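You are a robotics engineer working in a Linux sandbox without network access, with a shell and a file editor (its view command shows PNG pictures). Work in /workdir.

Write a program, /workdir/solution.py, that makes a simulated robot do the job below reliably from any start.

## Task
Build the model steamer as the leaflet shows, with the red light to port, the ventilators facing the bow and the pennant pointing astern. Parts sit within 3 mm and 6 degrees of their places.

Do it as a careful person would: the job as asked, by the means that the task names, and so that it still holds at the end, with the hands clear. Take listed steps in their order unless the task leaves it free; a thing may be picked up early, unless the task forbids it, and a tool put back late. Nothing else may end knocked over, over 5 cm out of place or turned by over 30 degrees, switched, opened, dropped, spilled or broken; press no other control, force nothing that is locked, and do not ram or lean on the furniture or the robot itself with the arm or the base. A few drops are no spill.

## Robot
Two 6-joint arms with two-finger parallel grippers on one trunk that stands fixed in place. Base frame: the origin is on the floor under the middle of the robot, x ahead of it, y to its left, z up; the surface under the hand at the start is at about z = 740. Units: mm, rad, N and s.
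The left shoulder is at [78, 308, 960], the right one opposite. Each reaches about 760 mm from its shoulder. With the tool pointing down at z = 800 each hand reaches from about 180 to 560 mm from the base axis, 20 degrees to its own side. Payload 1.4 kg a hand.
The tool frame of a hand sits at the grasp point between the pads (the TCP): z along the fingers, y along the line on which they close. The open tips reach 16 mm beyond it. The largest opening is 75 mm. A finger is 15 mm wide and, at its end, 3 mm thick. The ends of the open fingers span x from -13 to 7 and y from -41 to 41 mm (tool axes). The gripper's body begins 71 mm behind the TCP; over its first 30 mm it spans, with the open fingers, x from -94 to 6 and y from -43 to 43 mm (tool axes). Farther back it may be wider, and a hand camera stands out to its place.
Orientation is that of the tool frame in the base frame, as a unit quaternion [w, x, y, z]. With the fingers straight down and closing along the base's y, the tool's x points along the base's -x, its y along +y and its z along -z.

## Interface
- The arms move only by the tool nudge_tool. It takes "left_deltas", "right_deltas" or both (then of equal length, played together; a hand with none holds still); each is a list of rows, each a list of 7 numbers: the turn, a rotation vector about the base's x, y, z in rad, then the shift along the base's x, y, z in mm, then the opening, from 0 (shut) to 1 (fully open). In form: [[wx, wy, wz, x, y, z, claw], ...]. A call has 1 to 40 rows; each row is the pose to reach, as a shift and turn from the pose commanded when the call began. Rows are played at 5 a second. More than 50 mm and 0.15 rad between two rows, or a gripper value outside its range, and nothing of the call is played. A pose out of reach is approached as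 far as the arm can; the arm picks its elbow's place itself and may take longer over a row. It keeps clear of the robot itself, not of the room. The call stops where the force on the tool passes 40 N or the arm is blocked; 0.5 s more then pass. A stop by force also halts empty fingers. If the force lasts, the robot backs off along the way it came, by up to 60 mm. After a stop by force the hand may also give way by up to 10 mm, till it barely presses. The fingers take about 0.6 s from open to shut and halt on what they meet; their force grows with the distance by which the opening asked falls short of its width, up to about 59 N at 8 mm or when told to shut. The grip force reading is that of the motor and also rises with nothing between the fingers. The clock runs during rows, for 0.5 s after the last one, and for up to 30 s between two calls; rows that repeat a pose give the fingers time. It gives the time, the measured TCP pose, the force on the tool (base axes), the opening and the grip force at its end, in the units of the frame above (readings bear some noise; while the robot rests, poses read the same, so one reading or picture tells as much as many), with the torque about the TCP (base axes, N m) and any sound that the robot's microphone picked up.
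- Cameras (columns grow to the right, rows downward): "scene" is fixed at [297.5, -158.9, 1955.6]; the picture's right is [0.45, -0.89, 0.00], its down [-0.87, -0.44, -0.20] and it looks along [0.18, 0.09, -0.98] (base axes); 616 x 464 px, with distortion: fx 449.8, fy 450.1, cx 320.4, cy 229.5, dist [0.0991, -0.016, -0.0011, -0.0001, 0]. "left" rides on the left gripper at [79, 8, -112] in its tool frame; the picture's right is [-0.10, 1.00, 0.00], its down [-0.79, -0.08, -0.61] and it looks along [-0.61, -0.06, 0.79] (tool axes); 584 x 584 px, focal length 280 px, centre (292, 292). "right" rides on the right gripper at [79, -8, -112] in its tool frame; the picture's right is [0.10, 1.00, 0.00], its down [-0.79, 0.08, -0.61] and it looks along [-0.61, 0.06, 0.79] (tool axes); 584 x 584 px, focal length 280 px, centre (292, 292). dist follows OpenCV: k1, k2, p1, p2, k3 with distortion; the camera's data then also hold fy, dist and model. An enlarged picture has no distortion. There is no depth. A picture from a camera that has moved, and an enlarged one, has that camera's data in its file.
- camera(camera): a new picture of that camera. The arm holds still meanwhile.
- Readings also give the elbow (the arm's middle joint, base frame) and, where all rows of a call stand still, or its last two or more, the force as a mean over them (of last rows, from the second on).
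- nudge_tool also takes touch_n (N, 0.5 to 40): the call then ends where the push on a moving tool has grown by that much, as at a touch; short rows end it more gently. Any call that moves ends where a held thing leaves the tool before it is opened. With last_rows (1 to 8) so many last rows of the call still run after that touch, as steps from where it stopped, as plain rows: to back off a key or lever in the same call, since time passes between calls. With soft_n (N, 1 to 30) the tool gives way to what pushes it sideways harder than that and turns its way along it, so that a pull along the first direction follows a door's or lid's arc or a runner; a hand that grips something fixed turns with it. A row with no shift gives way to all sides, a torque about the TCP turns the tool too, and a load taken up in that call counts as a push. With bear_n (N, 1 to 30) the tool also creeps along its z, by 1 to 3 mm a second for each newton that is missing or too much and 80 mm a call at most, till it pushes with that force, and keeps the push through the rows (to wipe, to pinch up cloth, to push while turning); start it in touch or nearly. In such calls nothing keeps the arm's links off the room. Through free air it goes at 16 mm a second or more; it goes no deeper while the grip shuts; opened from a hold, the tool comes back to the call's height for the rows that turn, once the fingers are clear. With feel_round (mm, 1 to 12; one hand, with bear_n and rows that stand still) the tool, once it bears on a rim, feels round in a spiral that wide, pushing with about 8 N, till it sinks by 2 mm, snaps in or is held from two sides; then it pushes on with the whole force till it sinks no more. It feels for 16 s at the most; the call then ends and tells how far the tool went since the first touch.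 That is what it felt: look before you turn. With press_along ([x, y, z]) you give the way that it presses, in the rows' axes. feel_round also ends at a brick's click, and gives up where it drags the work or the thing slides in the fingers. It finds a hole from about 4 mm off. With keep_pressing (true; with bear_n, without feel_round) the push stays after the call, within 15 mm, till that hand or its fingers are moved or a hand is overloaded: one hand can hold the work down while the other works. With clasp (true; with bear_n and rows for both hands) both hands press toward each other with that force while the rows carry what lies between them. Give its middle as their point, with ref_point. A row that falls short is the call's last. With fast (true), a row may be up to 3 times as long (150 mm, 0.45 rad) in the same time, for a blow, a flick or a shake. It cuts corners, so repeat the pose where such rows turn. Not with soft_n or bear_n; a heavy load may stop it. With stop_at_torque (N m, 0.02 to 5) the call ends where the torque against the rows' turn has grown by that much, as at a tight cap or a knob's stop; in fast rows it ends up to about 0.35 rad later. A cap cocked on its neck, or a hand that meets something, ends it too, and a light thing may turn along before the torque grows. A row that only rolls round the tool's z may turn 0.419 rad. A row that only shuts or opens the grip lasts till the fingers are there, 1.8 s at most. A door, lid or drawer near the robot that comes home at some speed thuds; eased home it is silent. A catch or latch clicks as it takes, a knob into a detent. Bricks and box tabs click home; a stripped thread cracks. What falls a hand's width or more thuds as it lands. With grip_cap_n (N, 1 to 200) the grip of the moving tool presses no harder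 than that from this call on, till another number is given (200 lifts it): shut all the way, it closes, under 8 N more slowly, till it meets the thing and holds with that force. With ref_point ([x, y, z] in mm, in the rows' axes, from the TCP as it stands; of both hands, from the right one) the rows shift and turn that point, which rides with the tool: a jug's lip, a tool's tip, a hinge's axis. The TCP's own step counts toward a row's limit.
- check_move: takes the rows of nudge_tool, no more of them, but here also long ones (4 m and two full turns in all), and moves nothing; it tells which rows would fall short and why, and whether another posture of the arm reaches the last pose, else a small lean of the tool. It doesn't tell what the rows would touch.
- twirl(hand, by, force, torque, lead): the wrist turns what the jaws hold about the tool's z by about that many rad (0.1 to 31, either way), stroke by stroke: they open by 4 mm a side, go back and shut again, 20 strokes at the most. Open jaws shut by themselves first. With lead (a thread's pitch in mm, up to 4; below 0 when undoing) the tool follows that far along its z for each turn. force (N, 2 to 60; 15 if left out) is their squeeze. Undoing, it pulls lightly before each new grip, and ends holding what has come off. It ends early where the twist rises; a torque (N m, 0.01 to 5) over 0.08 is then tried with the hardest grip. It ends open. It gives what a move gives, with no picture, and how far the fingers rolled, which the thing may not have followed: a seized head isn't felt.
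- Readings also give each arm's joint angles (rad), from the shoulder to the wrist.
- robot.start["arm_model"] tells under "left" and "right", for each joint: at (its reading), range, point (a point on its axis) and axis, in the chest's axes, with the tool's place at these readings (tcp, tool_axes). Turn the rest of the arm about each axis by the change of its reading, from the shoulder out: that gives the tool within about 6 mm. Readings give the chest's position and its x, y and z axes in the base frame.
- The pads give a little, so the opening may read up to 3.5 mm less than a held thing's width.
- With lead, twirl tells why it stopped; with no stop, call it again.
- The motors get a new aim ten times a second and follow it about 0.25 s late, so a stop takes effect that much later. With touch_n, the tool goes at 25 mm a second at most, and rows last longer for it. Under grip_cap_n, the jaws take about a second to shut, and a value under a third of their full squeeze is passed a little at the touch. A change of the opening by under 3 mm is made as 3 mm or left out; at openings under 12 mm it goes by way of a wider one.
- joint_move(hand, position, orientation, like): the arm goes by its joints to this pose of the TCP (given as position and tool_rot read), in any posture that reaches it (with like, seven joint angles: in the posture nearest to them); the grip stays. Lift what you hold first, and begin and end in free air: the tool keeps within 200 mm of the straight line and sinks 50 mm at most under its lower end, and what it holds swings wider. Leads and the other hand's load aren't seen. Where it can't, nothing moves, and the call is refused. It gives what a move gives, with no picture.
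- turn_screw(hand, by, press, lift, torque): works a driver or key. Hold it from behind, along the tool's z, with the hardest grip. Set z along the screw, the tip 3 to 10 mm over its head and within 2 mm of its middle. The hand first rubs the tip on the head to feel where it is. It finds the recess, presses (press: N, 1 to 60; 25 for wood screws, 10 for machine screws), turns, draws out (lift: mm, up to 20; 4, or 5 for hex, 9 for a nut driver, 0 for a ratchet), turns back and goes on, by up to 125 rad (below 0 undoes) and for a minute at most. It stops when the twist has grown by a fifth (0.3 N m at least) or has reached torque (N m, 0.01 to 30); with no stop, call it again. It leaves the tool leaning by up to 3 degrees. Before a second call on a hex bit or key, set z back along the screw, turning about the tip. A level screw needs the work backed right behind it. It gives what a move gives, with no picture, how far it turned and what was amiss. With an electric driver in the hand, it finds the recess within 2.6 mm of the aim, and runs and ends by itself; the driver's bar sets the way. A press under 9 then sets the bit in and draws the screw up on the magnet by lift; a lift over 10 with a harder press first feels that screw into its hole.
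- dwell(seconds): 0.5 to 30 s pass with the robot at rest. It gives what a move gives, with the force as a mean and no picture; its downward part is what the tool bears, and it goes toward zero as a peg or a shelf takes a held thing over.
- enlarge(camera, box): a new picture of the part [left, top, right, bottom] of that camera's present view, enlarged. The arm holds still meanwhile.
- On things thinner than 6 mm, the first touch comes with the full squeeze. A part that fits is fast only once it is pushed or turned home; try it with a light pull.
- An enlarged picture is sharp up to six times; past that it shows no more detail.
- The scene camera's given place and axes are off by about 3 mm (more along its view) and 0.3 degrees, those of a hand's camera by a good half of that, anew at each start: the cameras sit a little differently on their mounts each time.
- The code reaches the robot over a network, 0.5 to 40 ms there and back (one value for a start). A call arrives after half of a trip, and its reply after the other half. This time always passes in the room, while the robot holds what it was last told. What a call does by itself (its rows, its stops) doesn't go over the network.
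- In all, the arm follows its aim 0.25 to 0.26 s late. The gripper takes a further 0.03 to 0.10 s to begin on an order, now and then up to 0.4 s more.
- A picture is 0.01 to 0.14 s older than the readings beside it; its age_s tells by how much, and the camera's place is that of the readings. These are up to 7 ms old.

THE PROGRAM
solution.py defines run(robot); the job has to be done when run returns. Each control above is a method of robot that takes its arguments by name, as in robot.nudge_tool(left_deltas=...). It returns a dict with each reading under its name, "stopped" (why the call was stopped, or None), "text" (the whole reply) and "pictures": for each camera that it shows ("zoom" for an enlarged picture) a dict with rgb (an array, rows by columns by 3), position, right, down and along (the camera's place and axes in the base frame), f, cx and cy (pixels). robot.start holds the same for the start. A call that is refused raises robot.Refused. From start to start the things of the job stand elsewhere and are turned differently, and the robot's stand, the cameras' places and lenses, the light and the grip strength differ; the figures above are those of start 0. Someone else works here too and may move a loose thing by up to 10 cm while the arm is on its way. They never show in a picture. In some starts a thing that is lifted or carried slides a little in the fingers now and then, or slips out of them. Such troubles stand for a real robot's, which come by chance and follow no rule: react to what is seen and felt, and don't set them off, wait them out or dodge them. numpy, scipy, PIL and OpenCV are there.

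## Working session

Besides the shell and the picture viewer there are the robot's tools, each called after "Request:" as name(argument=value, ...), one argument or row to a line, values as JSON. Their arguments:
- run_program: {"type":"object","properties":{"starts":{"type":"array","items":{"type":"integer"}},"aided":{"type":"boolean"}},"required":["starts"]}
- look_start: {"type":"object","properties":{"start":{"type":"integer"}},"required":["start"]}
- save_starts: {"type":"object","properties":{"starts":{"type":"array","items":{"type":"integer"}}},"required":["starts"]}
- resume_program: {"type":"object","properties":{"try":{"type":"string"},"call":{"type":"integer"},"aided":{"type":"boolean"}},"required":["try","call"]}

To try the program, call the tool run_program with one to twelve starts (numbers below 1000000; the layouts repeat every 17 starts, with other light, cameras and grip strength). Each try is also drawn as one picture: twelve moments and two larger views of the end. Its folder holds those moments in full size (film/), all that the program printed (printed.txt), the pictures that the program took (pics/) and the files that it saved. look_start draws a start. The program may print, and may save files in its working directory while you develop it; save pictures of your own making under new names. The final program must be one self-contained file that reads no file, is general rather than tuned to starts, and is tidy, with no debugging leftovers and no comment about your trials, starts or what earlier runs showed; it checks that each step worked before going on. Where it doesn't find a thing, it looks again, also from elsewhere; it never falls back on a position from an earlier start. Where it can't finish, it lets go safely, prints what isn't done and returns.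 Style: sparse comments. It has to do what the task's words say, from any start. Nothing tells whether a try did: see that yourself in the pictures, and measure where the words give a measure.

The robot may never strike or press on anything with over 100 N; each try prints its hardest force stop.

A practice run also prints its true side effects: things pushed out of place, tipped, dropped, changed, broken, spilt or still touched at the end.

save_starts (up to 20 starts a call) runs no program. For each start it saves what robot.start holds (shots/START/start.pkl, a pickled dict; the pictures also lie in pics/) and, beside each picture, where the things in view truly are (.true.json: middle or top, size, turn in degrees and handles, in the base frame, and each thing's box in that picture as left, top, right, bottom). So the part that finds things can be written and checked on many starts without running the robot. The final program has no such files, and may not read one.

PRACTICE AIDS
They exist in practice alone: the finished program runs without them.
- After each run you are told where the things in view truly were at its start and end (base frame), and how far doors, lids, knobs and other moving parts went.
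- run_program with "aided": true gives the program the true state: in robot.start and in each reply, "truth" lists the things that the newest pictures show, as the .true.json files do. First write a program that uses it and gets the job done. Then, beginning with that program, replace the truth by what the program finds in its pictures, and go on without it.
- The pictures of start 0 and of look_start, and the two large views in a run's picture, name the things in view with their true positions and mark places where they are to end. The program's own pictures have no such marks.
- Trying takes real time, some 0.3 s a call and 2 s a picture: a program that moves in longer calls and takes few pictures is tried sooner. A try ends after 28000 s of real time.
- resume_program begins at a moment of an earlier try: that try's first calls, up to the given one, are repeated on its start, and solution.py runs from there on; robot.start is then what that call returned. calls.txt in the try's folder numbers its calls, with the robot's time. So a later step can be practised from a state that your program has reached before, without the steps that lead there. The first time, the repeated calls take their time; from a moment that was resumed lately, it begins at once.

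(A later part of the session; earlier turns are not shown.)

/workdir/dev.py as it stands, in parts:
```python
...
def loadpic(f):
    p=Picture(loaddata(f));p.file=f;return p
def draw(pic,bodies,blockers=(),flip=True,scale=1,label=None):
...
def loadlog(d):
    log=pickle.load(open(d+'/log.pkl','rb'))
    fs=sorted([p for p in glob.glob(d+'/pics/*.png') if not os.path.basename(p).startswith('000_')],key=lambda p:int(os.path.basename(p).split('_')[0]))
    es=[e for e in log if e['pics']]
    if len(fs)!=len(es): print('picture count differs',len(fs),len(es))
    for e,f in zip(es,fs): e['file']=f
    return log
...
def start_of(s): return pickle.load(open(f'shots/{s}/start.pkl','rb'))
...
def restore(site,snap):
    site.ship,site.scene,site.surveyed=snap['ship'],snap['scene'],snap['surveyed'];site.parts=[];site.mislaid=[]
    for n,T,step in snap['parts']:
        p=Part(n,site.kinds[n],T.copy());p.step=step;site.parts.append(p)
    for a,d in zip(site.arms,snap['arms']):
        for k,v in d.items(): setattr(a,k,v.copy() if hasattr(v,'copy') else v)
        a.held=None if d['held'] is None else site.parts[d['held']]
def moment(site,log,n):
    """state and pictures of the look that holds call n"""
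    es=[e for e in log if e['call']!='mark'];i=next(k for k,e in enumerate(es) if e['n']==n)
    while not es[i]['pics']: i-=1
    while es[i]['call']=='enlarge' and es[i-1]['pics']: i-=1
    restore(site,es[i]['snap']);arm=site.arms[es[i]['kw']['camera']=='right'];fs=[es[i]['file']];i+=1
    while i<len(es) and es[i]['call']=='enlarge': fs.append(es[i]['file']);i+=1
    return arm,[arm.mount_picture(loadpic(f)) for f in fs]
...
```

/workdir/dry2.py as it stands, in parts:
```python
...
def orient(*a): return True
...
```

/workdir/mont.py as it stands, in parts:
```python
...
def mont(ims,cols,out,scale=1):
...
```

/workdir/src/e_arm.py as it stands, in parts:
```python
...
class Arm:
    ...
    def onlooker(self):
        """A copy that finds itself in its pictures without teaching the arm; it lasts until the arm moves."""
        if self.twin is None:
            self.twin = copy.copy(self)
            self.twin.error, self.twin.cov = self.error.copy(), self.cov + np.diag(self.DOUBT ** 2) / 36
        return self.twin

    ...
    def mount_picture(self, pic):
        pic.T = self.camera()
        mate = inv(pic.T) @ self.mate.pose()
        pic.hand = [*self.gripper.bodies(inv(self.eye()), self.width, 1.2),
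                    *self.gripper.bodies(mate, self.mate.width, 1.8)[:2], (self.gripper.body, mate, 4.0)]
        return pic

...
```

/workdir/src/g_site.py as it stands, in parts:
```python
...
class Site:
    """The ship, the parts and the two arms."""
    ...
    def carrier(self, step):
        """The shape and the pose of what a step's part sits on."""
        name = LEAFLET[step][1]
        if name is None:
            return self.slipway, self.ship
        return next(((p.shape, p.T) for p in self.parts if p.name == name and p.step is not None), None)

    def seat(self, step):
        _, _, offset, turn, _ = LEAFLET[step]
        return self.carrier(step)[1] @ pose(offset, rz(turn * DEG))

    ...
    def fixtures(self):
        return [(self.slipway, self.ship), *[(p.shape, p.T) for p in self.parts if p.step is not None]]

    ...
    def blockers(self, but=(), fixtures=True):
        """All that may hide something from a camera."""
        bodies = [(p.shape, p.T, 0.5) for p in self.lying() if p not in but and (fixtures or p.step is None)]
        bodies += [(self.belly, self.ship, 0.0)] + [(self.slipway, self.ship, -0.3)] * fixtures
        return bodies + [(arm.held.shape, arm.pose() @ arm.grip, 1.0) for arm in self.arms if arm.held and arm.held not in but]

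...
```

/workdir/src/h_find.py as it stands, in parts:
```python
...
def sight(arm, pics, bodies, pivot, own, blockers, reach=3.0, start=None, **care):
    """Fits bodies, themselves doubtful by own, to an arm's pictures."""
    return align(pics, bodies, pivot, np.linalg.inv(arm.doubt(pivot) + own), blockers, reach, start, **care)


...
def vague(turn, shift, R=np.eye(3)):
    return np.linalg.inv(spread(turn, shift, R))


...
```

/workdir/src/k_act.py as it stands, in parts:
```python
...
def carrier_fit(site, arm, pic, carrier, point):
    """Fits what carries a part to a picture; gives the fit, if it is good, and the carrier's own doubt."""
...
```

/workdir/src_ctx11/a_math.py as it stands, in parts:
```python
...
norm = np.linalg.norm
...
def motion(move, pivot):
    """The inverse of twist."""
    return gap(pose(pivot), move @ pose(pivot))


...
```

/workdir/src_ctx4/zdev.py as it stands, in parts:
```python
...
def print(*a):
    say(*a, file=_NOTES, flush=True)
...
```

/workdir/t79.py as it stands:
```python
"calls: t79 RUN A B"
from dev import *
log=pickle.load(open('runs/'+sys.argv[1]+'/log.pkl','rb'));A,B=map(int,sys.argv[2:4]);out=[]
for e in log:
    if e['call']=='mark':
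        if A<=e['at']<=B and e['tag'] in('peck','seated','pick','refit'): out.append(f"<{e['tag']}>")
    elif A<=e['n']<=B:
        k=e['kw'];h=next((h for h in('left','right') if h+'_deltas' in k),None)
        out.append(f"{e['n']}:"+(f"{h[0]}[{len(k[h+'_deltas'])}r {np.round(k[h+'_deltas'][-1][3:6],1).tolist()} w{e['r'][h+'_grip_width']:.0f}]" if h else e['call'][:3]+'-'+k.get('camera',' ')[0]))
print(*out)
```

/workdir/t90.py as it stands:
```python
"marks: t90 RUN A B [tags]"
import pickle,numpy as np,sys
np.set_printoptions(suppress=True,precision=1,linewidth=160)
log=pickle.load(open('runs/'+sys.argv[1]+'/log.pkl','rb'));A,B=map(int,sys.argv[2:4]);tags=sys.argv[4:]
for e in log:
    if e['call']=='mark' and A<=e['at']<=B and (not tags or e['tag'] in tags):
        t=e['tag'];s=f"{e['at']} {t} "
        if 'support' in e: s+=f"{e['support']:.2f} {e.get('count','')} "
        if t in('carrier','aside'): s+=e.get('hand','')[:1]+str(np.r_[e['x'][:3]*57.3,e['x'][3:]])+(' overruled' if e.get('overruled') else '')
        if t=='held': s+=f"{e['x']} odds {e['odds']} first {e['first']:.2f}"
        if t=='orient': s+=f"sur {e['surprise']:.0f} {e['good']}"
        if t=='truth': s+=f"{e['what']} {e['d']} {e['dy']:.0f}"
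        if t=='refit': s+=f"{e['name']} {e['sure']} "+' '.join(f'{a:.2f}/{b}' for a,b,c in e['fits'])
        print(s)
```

```bash
cd /workdir; cat src/e_arm.py; cat dev.py
```

```text
# ---------------------------------------------------------------- the arms

LOWEST = np.array([-140, -80, 27, -86, -86, -116]) * DEG
HIGHEST = np.array([140, 112, 154, 86, 86, 116]) * DEG
FRICTION = np.array([0.28, 0.95, 0.5, 0.5, 0.5, 0.4]) * DEG
SCATTER = np.array([0.13, 0.2, 0.25, 0.17, 0.13, 0.1]) * DEG
BACKLASH = 0.125 * DEG
STIFFNESS = np.array([80, 80, 80, 10, 10, 10]) * 1000.0
WRIST_TO_TCP = np.array([44.0, 0.0, 166.35])
FOREARM, CRANK = math.hypot(60, 245), math.atan2(60, 245)
OPEN = 75.0
ASIDE, WATCHING = (65, 0, 90, 75, 0, 0), (38, 13, 88, 63, 66, 70)


def chain(q):
    """The tool's pose, and a point and the axis of each joint, seen from the arm's foot."""
    A = rz(q[0])
    shoulder = 20 * A[:, 0]
    elbow = shoulder + A @ ry(q[1]) @ (0, 0, 264)
    wrist = elbow + A @ ry(q[1] + q[2]) @ (-60, 0, 245)
    link = A @ ry(q[1] + q[2] + q[3])
    knuckle = wrist + 74 * link[:, 2]
    R = link @ rx(q[4]) @ rz(q[5])
    return (pose(knuckle + R @ WRIST_TO_TCP, R), np.array([np.zeros(3), shoulder, elbow, wrist, knuckle, knuckle]),
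            np.array([UP, A[:, 1], A[:, 1], A[:, 1], link[:, 0], R[:, 2]]))


def unchain(T):
    """Joint angles for an array of tool poses; nan where the arm is too short."""
    R = T[..., :3, :3]
    w = T[..., :3, 3] - R @ WRIST_TO_TCP
    swing = np.arctan2(w[..., 1], w[..., 0])
    c, s = np.cos(swing)[..., None], np.sin(swing)[..., None]
    out, across = c * R[..., 0, :] + s * R[..., 1, :], c * R[..., 1, :] - s * R[..., 0, :]
    pitch = np.arctan2(out[..., 2], R[..., 2, 2]) % (2 * math.pi)
    x, z = np.hypot(w[..., 0], w[..., 1]) - 20 - 74 * np.sin(pitch), w[..., 2] - 74 * np.cos(pitch)
    with np.errstate(invalid='ignore'):
        bend = np.arccos((x * x + z * z - 264 ** 2 - FOREARM ** 2) / (2 * 264 * FOREARM))
    lift = np.arctan2(x, z) - np.arctan2(FOREARM * np.sin(bend), 264 + FOREARM * np.cos(bend))
    return np.stack([swing, lift, bend + CRANK, pitch - lift - bend - CRANK,
                     -np.arcsin(np.clip(across[..., 2], -1, 1)), np.arctan2(across[..., 0], across[..., 1])], -1)


def leeway(q):
    """Degrees to the nearest joint limit."""
    return np.nan_to_num(np.minimum(q - LOWEST, HIGHEST - q).min(-1) / DEG, nan=-99.0)


def weight_torques(q):
    upper, fore, hand = np.sin(q[..., 1]), np.sin(q[..., 1] + q[..., 2] - CRANK), np.sin(q[..., 1:4].sum(-1))
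    return np.stack([8.2 * upper + 4.7 * fore + 1.5 * hand, 4.7 * fore + 1.5 * hand, 1.5 * hand], -1)


def tool(p, yaw=0.0, tilt=0.0):
    return pose(p, rz(yaw) @ ry(math.pi - tilt))


class Trouble(Exception):
    """A step went wrong; the job looks again and goes on from what it sees."""


class Arm:
    """One arm. It learns from its pictures how far the real hand is from where the motors say."""

    FOOT, JOINTS, SAG, MOUNT, PLAY, SLACK = (slice(a, b) for a, b in ((0, 6), (6, 12), (12, 15), (15, 21), (21, 27), (27, 30)))
    DOUBT = np.r_[[0.6 * DEG] * 3, 10, 10, 8, np.array([1, 1, 1.2, 3.5, 3, 3.5]) * DEG, np.array([0.03, 0.07, 0.25]) * DEG,
                  [0.2 * DEG] * 3, [1.7] * 3, np.array([0.13, 0.06, 0.06, 0.1, 0.13, 0.1]) * DEG, [0.35] * 3]

    def __init__(self, robot, hand, gripper):
        self.robot, self.hand, self.gripper, self.side = robot, hand, gripper, 1.0 if hand == 'left' else -1.0
        self.foot = pose((60, 300 * self.side, 960))
        self.error, self.cov = np.zeros(30), np.diag(self.DOUBT ** 2)
        self.error[self.SAG] = np.array([0.05, 0.1, 0.65]) * DEG
        self.q, self.lost, self.bias, self.mate = None, 0.0, np.zeros(6), None
        self.read(robot.start)
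        first = robot.start['pictures'][hand]
        self.mount = inv(self.foot @ chain(self.q)[0]) @ camera_pose(first)
        self.f, self.size = first['f'], len(first['rgb'])
        self.aim, self.claw, self.squeeze, self.fingers_found = self.q.copy(), 1.0, 200, False
        self.held, self.grasp, self.grip, self.grip_doubt, self.in_step = None, None, None, None, False

    def read(self, reply):
        j, s = reply[self.hand + '_joint angles'], -self.side
        q = np.array([s * j[0], j[1], j[3], j[4], s * (j[5] - math.pi / 2), s * j[6]])
        w, *xyz = reply[self.hand + '_tool_rot']
        told = pose(reply[self.hand + '_position'], Rotation.from_quat([*xyz, w]).as_matrix())
        self.width = float(reply[self.hand + '_grip_width'])
        T, points, axes = chain(q)
        J, W = np.c_[axes, np.cross(axes, T[:3, 3] - points)].T, spread(0.05, 0.08)
        q = q + np.linalg.solve(J.T @ W @ J + np.eye(6) / (0.04 * DEG) ** 2, J.T @ W @ gap(self.foot @ T, told))
        if self.q is not None:
            moved = np.abs(q - self.q)
            self.lost = np.clip(self.lost - 0.9 * (q[0] - self.q[0]), -BACKLASH, BACKLASH)
            keep = np.ones(30)
            keep[self.PLAY] = np.exp(-moved / (1.0 * DEG) - moved.max() / (30 * DEG))
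            keep[self.SLACK] = math.exp(-moved.max() / (10 * DEG))
            self.error *= keep
            self.cov = self.cov * np.outer(keep, keep) + np.diag(self.DOUBT ** 2 * (1 - keep ** 2))
        self.q, self.oriented, self.twin = q, False, None

    def onlooker(self):
        """A copy that finds itself in its pictures without teaching the arm; it lasts until the arm moves."""
        if self.twin is None:
            self.twin = copy.copy(self)
            self.twin.error, self.twin.cov = self.error.copy(), self.cov + np.diag(self.DOUBT ** 2) / 36
        return self.twin

    def bent(self, q):
        out = self.error[self.JOINTS] + self.error[self.PLAY] + 0 * q
        out[..., 0] += self.lost
        out[..., 1:4] += weight_torques(q) * self.error[self.SAG]
        return out

    def base(self):
        e = self.error
        return pose(self.foot[:3, 3] + e[3:6] + e[self.SLACK], rotmat(e[:3]))

    def pose(self, q=None):
        q = self.q if q is None else q
        return self.base() @ chain(q + self.bent(q))[0]

    def eye(self):
        e = self.error[self.MOUNT]
        return twist(e, self.mount[:3, 3]) @ self.mount

    def solve(self, T):
        q = unchain(inv(self.base()) @ T)
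        return q - self.bent(q - self.error[self.JOINTS])

    def jacobian(self, point, q=None):
        q = self.q if q is None else q
        base = self.base()
        _, points, axes = chain(q + self.bent(q))
        axes = axes @ base[:3, :3].T
        return np.c_[axes, np.cross(axes, point - apply(base, points))].T

    def limb(self, q):
        """For each row of joint angles, points along the underside of the wrist, its motor and the forearm."""
        q = q + self.bent(q)
        upper, fore, link = (np.stack([np.sin(a), np.cos(a)], -1) for a in (q[:, 1], q[:, 1:3].sum(1) - CRANK, q[:, 1:4].sum(1)))
        wrist = 264 * upper + FOREARM * fore + (20, 0)
        motor = [wrist + 74 * link + k * link[:, ::-1] * (-1, 1) for k in (0, 40, 78)]
        line = np.stack([*motor, wrist + 37 * link, *[wrist - k * fore for k in (0, 35, 70, 110)]], 1)
        c, s = np.cos(q[:, :1]), np.sin(q[:, :1])
        return apply(self.base(), np.concatenate([np.stack([c * line[..., 0] - s * y, s * line[..., 0] + c * y, line[..., 1] - 42], -1)
                                                  for y in (-22, 22)], 1))

    def posture(self, degrees):
        """Joint angles given for the left arm."""
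        return np.multiply(degrees, (self.side, 1, 1, 1, self.side, self.side)) * DEG

    def links(self, q):
        """The whole arm, roughly, as bodies."""
        T, joints, _ = chain(q)
        bars = [pose(a, Rotation.align_vectors([b - a], [UP])[0].as_matrix()) for a, b in zip(joints[1:3], joints[2:4])]
        return [(self.gripper.link, self.foot @ bar, 0.0) for bar in (*bars, T @ pose((-38, 0, -275)))]

    def sensitivity(self, point, with_arm=True):
        """How each unknown error turns the camera about a point and shifts it there."""
        T, J = self.pose(), self.jacobian(point)
        R, lens = T[:3, :3], apply(T, self.mount[:3, 3])
        H = np.zeros((6, 30))
        H[:3, 15:18], H[3:, 15:18], H[3:, 18:21] = R, np.cross(R.T, point - lens).T, R
        if with_arm:
            H[:3, :3], H[3:, :3] = np.eye(3), np.cross(np.eye(3), point - self.foot[:3, 3]).T
            H[3:, 3:6] = H[3:, self.SLACK] = np.eye(3)
            H[:, self.JOINTS] = H[:, self.PLAY] = J
            H[:, self.SAG] = J[:, 1:4] * weight_torques(self.q)
        return H

    def learn(self, camera, pivot, info, with_arm=True):
        """Takes in where the camera was found, from evidence of that weight about the pivot."""
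        H = self.sensitivity(pivot, with_arm)
        S, gain = H @ self.cov @ H.T, self.cov @ H.T
        before = self.pose()
        for _ in range(3):
            now = (self.pose() if with_arm else before) @ self.eye()
            self.error += gain @ np.linalg.solve(S, motion(camera @ inv(now), pivot))
        self.cov -= gain @ np.linalg.solve(info @ S + np.eye(6), info) @ gain.T
        self.cov = (self.cov + self.cov.T) / 2

    def camera(self):
        return self.pose() @ self.eye()

    def doubt(self, pivot, with_arm=True):
        H = self.sensitivity(pivot, with_arm)
        return H @ self.cov @ H.T

    def play(self, path, opening=None, **options):
        """Commands a row of joint angles after another, with more rows between those that lie too far apart."""
        if opening is not None:
            self.claw = min(1.0, max(0.0, opening / OPEN))
        path = list(path)
        while path:
            origin, last, rows = chain(self.aim)[0], self.aim, [np.zeros(6)]
            while path and len(rows) <= 40 and norm(rows[-1][:3]) < 2:
                row = gap(origin, chain(path[0])[0])
                if max(norm((row - rows[-1])[:3]), norm((row - rows[-1])[3:]) * 0.003, np.abs(path[0] - last).max()) > 0.145:
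                    path.insert(0, (last + path[0]) / 2)
                else:
                    rows.append(row)
                    last = path.pop(0)
            reply = self.robot.nudge_tool(**{self.hand + '_deltas': [[*row.tolist(), self.claw] for row in rows[1:]]}, **options)
            self.read(reply)
            self.aim = np.array(last)
            if reply['stopped'] or np.abs(self.q - self.aim).max() > 10 * DEG:
                self.aim, self.in_step = self.q.copy(), False
                raise Trouble(f"the arm stopped short: {reply['stopped']}")
            if self.held and self.width < 2.5:
                raise Trouble('the part has left the fingers')

    def jump(self, q):
        """Goes to joint angles by an absolute order, which also tells what the arm is aiming at."""
        T = self.foot @ chain(q)[0]
        x, y, z, w = Rotation.from_matrix(T[:3, :3]).as_quat().tolist()
        s = -self.side
        like = [float(a) for a in (s * q[0], q[1], 0, q[2], q[3], s * q[4] + math.pi / 2, s * q[5])]
        with contextlib.suppress(self.robot.Refused):
            self.read(self.robot.joint_move(hand=self.hand, position=T[:3, 3].tolist(), orientation=[w, x, y, z], like=like))
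            self.aim, self.in_step = np.array(q), True

    def rows(self, via, step):
        """Splits a path in joint space into rows of about step mm."""
        path, last = [], via[0]
        for q in via[1:]:
            move = gap(chain(last)[0], chain(q)[0])
            n = int(max(norm(move[3:]) / step, norm(move[:3]) / (0.003 * step), np.abs(q - last).max() / (0.003 * step))) + 1
            path += [last + (q - last) * (i + 1) / n for i in range(n)]
            last = q
        return path

    def leaning(self, via, step):
        """Rows through joint angles that lean into each joint's friction on the way."""
        path = np.array([self.q, *self.rows([self.q, *via], step)])
        lean = FRICTION * np.clip(np.diff(path, axis=0) / (0.04 * DEG), -1, 1)
        return [self.q + lean[0], *(path[1:] + lean)]

    def follow(self, via, step=35.0, opening=None, free=True):
        """Moves through joint angles; in free air it learns how far the joints come to rest from their aim."""
        ahead = self.leaning(via, step)
        self.bias *= math.exp(-norm(via[-1] - self.q) / (40 * DEG))
        self.play([*ahead, ahead[-1], via[-1]] - self.bias, opening)
        miss = (self.q - via[-1]) * free
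        self.bias = np.clip(self.bias + 0.7 * (miss - np.clip(miss, -SCATTER / 2, SCATTER / 2)), -1.5 * DEG, 1.5 * DEG)

    def glide(self, T, step=8.0):
        """Moves the tool along a straight line, as far as it reaches."""
        start = self.pose()
        move = gap(start, T)
        n = int(norm(move[3:]) / 10) + 1
        via = self.solve(np.array([twist(move * (i + 1) / n, start[:3, 3]) @ start for i in range(n)]))
        via = list(itertools.takewhile(lambda q: leeway(q) > min(-4, leeway(self.q) - 1), via))
        if via:
            self.follow(via, step)

    def lowered(self, depth):
        """The joint angles that lower the tool by the shoulder alone; friction holds the other joints where they are."""
        return self.q - np.eye(6)[1] * depth / self.jacobian(self.pose()[:3, 3])[5, 1]

    def press(self, q, point, force, stir):
        """Moves to joint angles, presses down there at a point while stirring sideways (both in N), and eases off."""
        ahead = self.leaning([q], 2.5)
        give = self.jacobian(point, q)[3:].T / STIFFNESS[:, None]
        loads = [-UP * force * k for k in (0, 0.4, 0.8)] + [rz(k * math.pi / 3) @ (stir, 0, -force) for k in range(7)]
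        way = [*ahead, *[ahead[-1] + give @ load for load in (*loads, loads[2])], q]
        self.play(way - self.bias)

    def trim(self, offset, T, weight, tries):
        """Brings the frame at offset from the tool to the pose T, by as few joints as will do, until the weighted error is below one."""
        for tried in range(tries):
            now = self.pose() @ offset
            miss, J = weight @ gap(now, T), weight @ self.jacobian(now[:3, 3])
            if norm(miss) < 1 + 0.12 * tried:
                return
            options = []
            for count in range(1, 7):
                for joints in map(list, itertools.combinations(range(6), count)):
                    A, dq = J[:, joints], np.zeros(6)
                    dq[joints] = np.linalg.solve(A.T @ A + np.eye(count) / (2 * DEG) ** 2, A.T @ miss)
                    scatter = norm(A, axis=0) * np.hypot(SCATTER[joints], 0.15 * dq[joints])
                    blocked = leeway(self.q + dq) < min(0, leeway(self.q))
                    options.append((norm(miss - J @ dq) ** 2 + norm(scatter) ** 2 + 1e3 * blocked, dq))
            dq = min(options, key=lambda option: option[0])[1]
            dq *= min(1, 3 * DEG / np.abs(dq).max())
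            dq[0] += (self.lost + math.copysign(BACKLASH, dq[0])) * bool(dq[0])
            self.follow([self.q + dq], 8.0)

    def picture(self, data):
        return self.mount_picture(Picture(data))

    def mount_picture(self, pic):
        pic.T = self.camera()
        mate = inv(pic.T) @ self.mate.pose()
        pic.hand = [*self.gripper.bodies(inv(self.eye()), self.width, 1.2),
                    *self.gripper.bodies(mate, self.mate.width, 1.8)[:2], (self.gripper.body, mate, 4.0)]
        return pic

    def shoot(self):
        return self.picture(self.robot.camera(camera=self.hand)['pictures'][self.hand])

    def enlarge(self, centre, half):
        half = min(max(half, self.size / 12), self.size / 2)
        centre = np.clip(centre, half, self.size - half)
        box = [int(round(v)) for v in (*(centre - half), *(centre + half))]
        return self.picture(self.robot.enlarge(camera=self.hand, box=box)['pictures']['zoom'])

    def zoom(self, point, radius):
        x, y, depth = apply(inv(self.camera()), point)
        return self.enlarge(self.size / 2 + self.f * np.array([x, y]) / depth, self.f * radius / depth)
import sys,json,pickle,glob,os,time
import numpy as np
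from types import SimpleNamespace as NS
np.set_printoptions(suppress=True,precision=2,linewidth=190)
for f in sorted(glob.glob('src/[a-y]_*.py')): exec(compile(open(f).read(),f,'exec'))
from mont import mont
note=print
def mark(*a,**k): pass
def watch(s): pass
def truth(*a,**k): pass
def survey_truth(s): pass
def loaddata(f):
    d=json.load(open(f.replace('.png','.json')));d['rgb']=cv2.imread(f)[...,::-1];return d
def loadpic(f):
    p=Picture(loaddata(f));p.file=f;return p
def draw(pic,bodies,blockers=(),flip=True,scale=1,label=None):
    im=(255*(np.clip(pic.rgb[...,::-1],0,255)/255.)**.75).astype('u1').copy()
    if scale!=1: im=cv2.resize(im,None,fx=scale,fy=scale,interpolation=cv2.INTER_CUBIC)
    bs=[(b[0],b[1],0.0) for b in bodies]
    for k,(s,T,_) in enumerate(bs):
        _,P,uv,n,d=outline(pic,s,T,[*bs[:k],*bs[k+1:],*blockers],spacing=4/scale,most=2500)
        for u in uv: cv2.circle(im,tuple(np.round(((u+.5)*scale-.5)*16).astype(int)),12,(255,0,255),-1,cv2.LINE_AA,4)
    if flip: im=im[::-1,::-1].copy()
    if label: cv2.putText(im,label,(5,22),0,.7,(0,255,255),2)
    return im
def loadlog(d):
    log=pickle.load(open(d+'/log.pkl','rb'))
    fs=sorted([p for p in glob.glob(d+'/pics/*.png') if not os.path.basename(p).startswith('000_')],key=lambda p:int(os.path.basename(p).split('_')[0]))
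    es=[e for e in log if e['pics']]
    if len(fs)!=len(es): print('picture count differs',len(fs),len(es))
    for e,f in zip(es,fs): e['file']=f
    return log
def survey_dir(s): return f'runs/{"010" if s<9 else "011"}_start{s}'
def start_of(s): return pickle.load(open(f'shots/{s}/start.pkl','rb'))
NAMES={'long saloon':'saloon','brass binnacle':'binnacle','red side light':'red light','green side light':'green light','cowl ventilator':'ventilator','lookout barrel':'lamp'}
def true_part(site,t):
    name=NAMES.get(t['name'],t['name'])
    if name not in site.kinds: return None
    k=site.kinds[name];R=rz(t['yaw']*DEG)
    p=Part(name,k,pose(np.array(t['centre'])-R@k.shape.centre,R));p.tilt=t['tilt'];p.centre=np.array(t['centre']);return p
def load_views(site,s):
    V=pickle.load(open(f'views/{s}.pkl','rb'));site.ship=V['ship'];fix=V['ship']@inv(V['true'])
    truth=[p for p in (true_part(site,t) for t in pickle.load(open('truth.pkl','rb'))[s]) if p]
    for p in truth: p.T=fix@p.T;p.centre=apply(fix,p.centre)
    for v in V['views']:
        v['pics']=[loadpic(f) for f in v['files']]
        for p in v['pics']: p.T=v['T']
        v['hands']=[]
        if v['hand']:
            for p in v['pics']: p.hand=site.hand.bodies(inv(p.T)@v['tool'],v['width'],1.2)
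    return V['views'],truth

import hashlib
_fg=find_grasps
def find_grasps(kind,hand):
    key=hashlib.md5((open('src/f_hand.py').read().split('class Grasps')[1]+repr((kind.shape.points.sum(),kind.pinch_at.tolist(),list(kind.pinch_turns),list(kind.leans),kind.widest,hand.body.points.sum()))).encode()).hexdigest()
    f=f'/tmp/g_{key}.pkl'
    if os.path.exists(f): return pickle.load(open(f,'rb'))
    g=_fg(kind,hand);pickle.dump(g,open(f,'wb'));return g

def restore(site,snap):
    site.ship,site.scene,site.surveyed=snap['ship'],snap['scene'],snap['surveyed'];site.parts=[];site.mislaid=[]
    for n,T,step in snap['parts']:
        p=Part(n,site.kinds[n],T.copy());p.step=step;site.parts.append(p)
    for a,d in zip(site.arms,snap['arms']):
        for k,v in d.items(): setattr(a,k,v.copy() if hasattr(v,'copy') else v)
        a.held=None if d['held'] is None else site.parts[d['held']]
def moment(site,log,n):
    """state and pictures of the look that holds call n"""
    es=[e for e in log if e['call']!='mark'];i=next(k for k,e in enumerate(es) if e['n']==n)
    while not es[i]['pics']: i-=1
    while es[i]['call']=='enlarge' and es[i-1]['pics']: i-=1
    restore(site,es[i]['snap']);arm=site.arms[es[i]['kw']['camera']=='right'];fs=[es[i]['file']];i+=1
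    while i<len(es) and es[i]['call']=='enlarge': fs.append(es[i]['file']);i+=1
    return arm,[arm.mount_picture(loadpic(f)) for f in fs]
def bench(site,c,key='snap'):
    restore(site,c[key]);arm=site.arms[c['hand']=='right'];return arm,[arm.mount_picture(loadpic(f)) for f in c['files']]
def cases(pat='*'): return [c for f in sorted(glob.glob(f'bench/{pat}.pkl')) for c in pickle.load(open(f,'rb'))]
def versus(c,part,T):
    "truth less belief: centre, yaw, tilt"
    mid=apply(T,part.shape.centre);ts=[t for t in c['truth'] if t['name']==part.name]
    if not ts: return None
    t=min(ts,key=lambda t:norm(t['centre']-mid));n=len(part.kind.same)
    dy=0 if part.kind.round or t['tilt']>20 else wrap((t['yaw']+math.pi*(part.name=='flagstaff')-yaw_of(T))*n)/n/DEG
    return np.r_[t['centre']-mid,dy,t['tilt']-tilt_of(T)/DEG]

def replay_pics(site,run,A,B,log=None):
    "the oriented pictures of calls A..B, as survey and look_around had them; leaves the site as at the last one"
    log=log or loadlog('runs/'+run);es=[e for e in log if e['call']!='mark'];out=[];f=f'/tmp/rp_{run}_{A}_{B}.pkl'
    cache=pickle.load(open(f,'rb')) if os.path.exists(f) else {}
    heads=[e for e in es if A<=e['n']<=B and e['call']=='camera']
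    for e in heads:
        if e['kw']['camera']=='scene':
            zs=[x for x in es if e['n']<x['n']<=e['n']+3];nxt=next(x for x in es if x['n']>e['n']+3 and x['pics'])
            for z in zs:
                p=loadpic(z['file']);p.T=nxt['snap']['scene']@p.T;p.n=z['n'];out.append(p)
            continue
        arm,pics=moment(site,log,e['n'])
        if len(pics)>3:
            find_fingers(site,arm,[pics[0],pics[3]]) if e['n'] not in cache else 0;pics=pics[:3]
        if e['n'] not in cache:
            for p in pics: arm.mount_picture(p)
            orient(site,arm,pics);cache[e['n']]=(arm.error.copy(),arm.oriented)
        arm.error=cache[e['n']][0].copy()
        for k,p in enumerate(pics): arm.mount_picture(p);p.n=e['n']+k;out.append(p)
    pickle.dump(cache,open(f,'wb'));return out
```

```bash
cd /workdir; python3 t90.py 023_start67 290 535 carrier orient | grep -v " r\[" | awk '{printf "%s %s %s %s %s %s | ", $1,substr($2,1,1),$3,$4,$5,$6} END{print ""}'; python3 t79.py 023_start67 285 360 | tr ' ' '\n' | grep -- "-l\|:l\[" | tr '\n' ' '
```

```text
294 o 0.71 274 sur 6 | 306 o 0.57 1640 sur 3 | 307 c 0.29 318 l[-1. 0.4 | 310 o 0.80 376 sur 12 | 313 o 0.56 1548 sur 2 | 314 c 0.24 317 l[-0.7 0.2 | 317 o 0.59 1472 sur 4 | 318 c 0.30 316 l[-0.3 0.4 | 322 o 0.64 1462 sur 1 | 323 c 0.36 302 l[ 0.1 | 327 o 0.65 1536 sur 2 | 328 c 0.34 298 l[-0.1 0.2 | 331 o 0.86 356 sur 6 | 342 o 0.59 2392 sur 11 | 343 c 0.33 321 l[-0.7 0.4 | 346 o 0.60 2487 sur 9 | 347 c 0.34 321 l[-0.8 0.4 | 350 o 0.60 2259 sur 5 | 351 c 0.32 325 l[-0.6 0.5 | 355 o 0.59 2331 sur 7 | 356 c 0.30 325 l[-0.3 0.2 | 359 o 0.61 2537 sur 7 | 360 c 0.31 325 l[-0.7 0.3 | 363 o 0.60 2233 sur 3 | 364 c 0.30 325 l[-0.5 0.3 | 379 o 0.61 2269 sur 3 | 380 c 0.19 334 l[ 0. | 384 o 0.64 2119 sur 1 | 385 c 0.19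 329 l[ 0.1 | 388 o 0.63 1954 sur 2 | 389 c 0.30 325 l[-0.5 0.2 | 393 o 0.63 1713 sur 3 | 394 c 0.23 326 l[ 0. | 397 o 0.58 2241 sur 1 | 398 c 0.31 323 l[-0.5 0.3 | 401 o 0.63 2252 sur 1 | 402 c 0.19 329 l[ 0.2 | 405 o 0.56 2306 sur 3 | 406 c 0.29 323 l[-0.8 0.3 | 409 o 0.60 2261 sur 1 | 410 c 0.19 332 l[ 0.1 | 413 o 0.61 2049 sur 2 | 414 c 0.27 328 l[-0.6 0.2 | 427 o 0.55 1797 sur 2 | 428 c 0.19 312 l[-0.1 -0. | 432 o 0.56 1995 sur 2 | 433 c 0.23 313 l[ 0.1 | 436 o 0.56 1542 sur 13 | 438 c 0.23 312 l[ 0.2 | 447 o 0.55 1771 sur 11 | 448 c 0.22 326 l[ 0.1 | 451 o 0.56 1681 sur 5 | 452 c 0.22 328 l[ 0.1 | 456 o 0.60 1507 sur 4 | 457 c 0.22 312 l[ 0.1 | 461 o 0.60 1435 sur 8 | 462 c 0.21 328 l[ 0. | 467 o 0.75 265 sur 3 | 470 o 0.72 253 sur 2 | 477 o 0.73 259 sur 1 | 489 o 0.65 2464 sur 2 | 490 c 0.22 329 l[ 0.3 | 495 o 0.70 283 sur 5 | 499 o 0.65 2414 sur 5 | 500 c 0.21 333 l[ 0.2 | 503 o 0.67 2195 sur 3 | 504 c 0.10 82 l[ 0. | 507 o 0.68 2359 sur 2 | 508 c 0.33 81 l[ 0.3 | 511 o 0.67 2314 sur 1 | 512 c 0.36 93 l[ 0.3 | 516 o 0.65 683 sur 4 | 519 o 0.60 554 sur 3 | 527 o 0.60 555 sur 5 | 530 o 0.57 542 sur 4 | 
307:enl-l 314:enl-l 318:enl-l 323:enl-l 328:enl-l 343:enl-l 347:enl-l 351:enl-l 356:enl-l 360:enl-l 
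```

```bash
cd /workdir; export OMP_NUM_THREADS=1 OPENBLAS_NUM_THREADS=1; python3 t79.py 023_start67 150 310 | tr ' ' '\n' | grep -- "-l\|:l\[" | tr '\n' ' '; echo; python3 t90.py 023_start67 150 300 carrier orient | grep -v " r\[" | awk '{printf "%s %s %s %s %s %s | ", $1,substr($2,1,1),$3,$4,$5,$6} END{print ""}'
```

```text
150:enl-l 154:enl-l 161:enl-l 166:enl-l 168:l[15r 169:cam-l 170:enl-l 171:l[7r 172:l[9r 173:l[1r 174:l[9r 175:cam-l 176:enl-l 177:l[26r 178:cam-l 179:enl-l 180:l[7r 181:l[6r 182:l[1r 183:l[13r 184:l[23r 199:cam-l 200:enl-l 204:enl-l 211:enl-l 216:enl-l 229:enl-l 233:enl-l 241:enl-l 246:enl-l 260:enl-l 264:enl-l 269:enl-l 274:enl-l 307:enl-l 
150 o 0.56 1093 sur 1 | 150 c 0.55 458 l[-0.1 -0.1 | 153 o 0.66 920 sur 3 | 154 c 0.57 454 l[-0. -0. | 160 o 0.57 870 sur 3 | 161 c 0.54 428 l[-0.1 0.2 | 165 o 0.56 950 sur 4 | 166 c 0.55 430 l[-0. 0.1 | 170 o 0.88 155 sur 2 | 179 o 0.58 517 sur 4 | 187 o 0.57 281 sur 6 | 198 o 0.53 1548 sur 7 | 200 o 0.56 1264 sur 3 | 200 c 0.53 419 l[ 0.1 | 203 o 0.56 1268 sur 2 | 204 c 0.53 421 l[ 0.1 | 210 o 0.63 1166 sur 8 | 211 c 0.52 398 l[ 0. | 215 o 0.63 1275 sur 5 | 216 c 0.53 395 l[-0.1 0.2 | 219 o 0.67 844 sur 3 | 228 o 0.69 1118 sur 5 | 229 c 0.39 381 l[ 0.1 | 232 o 0.72 1025 sur 6 | 233 c 0.43 369 l[-0.6 0.1 | 240 o 0.57 1005 sur 8 | 241 c 0.56 342 l[-0.5 0.6 | 245 o 0.70 986 sur 5 | 246 c 0.39 341 l[-0.1 -0. | 249 o 0.70 518 sur 1 | 259 o 0.70 1324 sur 2 | 260 c 0.24 357 l[-0.1 0.2 | 263 o 0.69 1340 sur 2 | 264 c 0.31 352 l[ 0. | 268 o 0.68 1244 sur 4 | 269 c 0.39 324 l[-0.1 0.3 | 273 o 0.64 1214 sur 2 | 274 c 0.35 339 l[-0.1 0.2 | 277 o 0.84 162 sur 4 | 286 o 0.61 599 sur 4 | 294 o 0.71 274 sur 6 | 
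```

```bash
cd /workdir; export OMP_NUM_THREADS=1 OPENBLAS_NUM_THREADS=1; cat > t91.py <<'E'
"onlooker replay: t91 RUN WIDE N..."
from dev import *
import dev
d='runs/'+sys.argv[1];log=loadlog(d);site=Site(NS(start=start_of(int(d.split('start')[1])%17)));ims=[]
es={e['n']:e for e in log if e['call']!='mark'}
arm,pics=moment(site,log,int(sys.argv[2]));tw=arm.onlooker();pics=[tw.mount_picture(p) for p in pics];orient(site,tw,pics);print(tw.oriented)
def bodies(): return [(site.slipway,site.ship)]+[(p.shape,p.T) for p in site.parts if p.step is not None]
ims+=[draw(p,bodies(),[(site.belly,site.ship,0)]) for p in pics]
for n in map(int,sys.argv[3:]):
    restore(site,es[n]['snap']);p=tw.mount_picture(loadpic(es[n]['file']))
    ims.append(draw(p,bodies(),[(site.belly,site.ship,0)],label=str(n)))
    car=site.carrier(7);pt=site.seat(7)[:3,3]
    f,_=carrier_fit(site,tw,p,car,pt)
    f=sight(tw,[p],[car],pt,vague((0.3,0.3,1),(0.5,0.5,0.25)),[b for b in site.blockers() if b[0] is not car[0]],2.5);print(n,f.support,f.count,motion(f.move,pt)*(57,57,57,1,1,1))
    f=sight(tw,[p],site.fixtures(),pt,vague((0.3,0.3,1),(0.5,0.5,0.25)),site.blockers(fixtures=False),6);print('  all',f.support,f.count,motion(f.move,pt)*(57,57,57,1,1,1))
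mont(ims,2,'v/m.png',1.0)
E
python3 t91.py 023_start67 199 260 542
```

```text
True
260 0.3172599158339487 358 [-0.06  0.16  0.59  0.09  0.34 -0.41]
  all 0.5065217351411179 970 [-0.1   0.23  0.08 -1.59 -2.12 -0.87]
542 0.19666903910216715 336 [ 0.21 -0.2   0.26 -0.46  0.35 -0.26]
  all 0.12647883053409578 1408 [ 0.29 -0.39 -0.23 -0.68 -0.43 -0.96]
```

View /workdir/v/m.png

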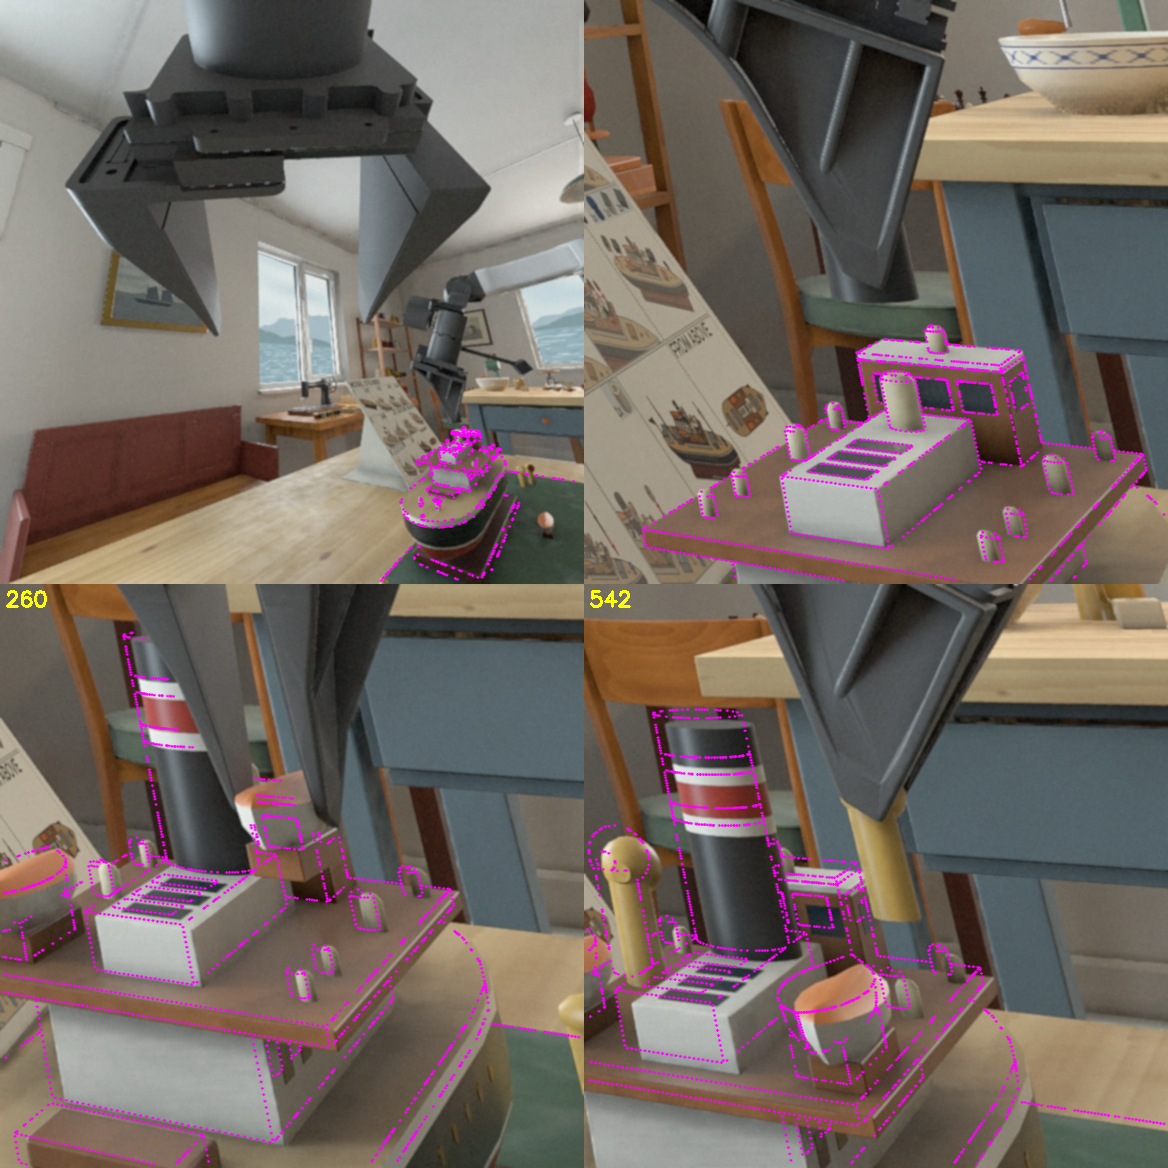

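```bash
cd /workdir; python3 - <<'E'
import pickle,numpy as np
log=pickle.load(open('/workdir/runs/023_start67/log.pkl','rb'))
last=None
for e in log:
    if e['call']!='mark' and 183<=e['n']<=800:
        r=e['r']
        if 'left_position' in r:
            if last is None or np.linalg.norm(np.subtract(r['left_position'],last))>0.6: print(e['n'],e['call'],r['t'],r['left_position'],r['left_joint angles']);last=r['left_position']
for e in log:
    if e['call'] in('enlarge','camera') and e['n'] in(199,200): print(e['call'],[k for k in e['r']])
E
```

```text
183 nudge_tool 300.3 [356.1, -52.3, 859.8] [0.963, 0.623, 0.0, 1.504, 0.709, 2.021, 0.871]
184 nudge_tool 305.7 [428.6, 417.5, 1050.2] [-0.663, 0.222, 0.0, 1.546, 1.11, 0.424, -1.229]
190 nudge_tool 317.5 [429.1, 417.4, 1051.1] [-0.663, 0.223, 0.0, 1.545, 1.11, 0.424, -1.229]
201 nudge_tool 329.5 [429.3, 417.7, 1051.6] [-0.663, 0.223, 0.0, 1.543, 1.11, 0.422, -1.229]
213 nudge_tool 347.7 [429.5, 418.1, 1052.0] [-0.663, 0.223, 0.0, 1.539, 1.11, 0.422, -1.229]
236 nudge_tool 376.7 [429.9, 418.4, 1052.4] [-0.663, 0.223, 0.0, 1.539, 1.11, 0.422, -1.229]
278 nudge_tool 437.6 [430.1, 418.6, 1053.0] [-0.665, 0.223, 0.0, 1.538, 1.108, 0.421, -1.229]
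699 nudge_tool 1039.9 [430.5, 418.4, 1053.4] [-0.665, 0.225, 0.0, 1.538, 1.107, 0.417, -1.227]
camera ['stopped', 'taken', 'truth']
enlarge ['stopped', '5.96 times; it has an f, cx and cy of its own', 'truth']
```

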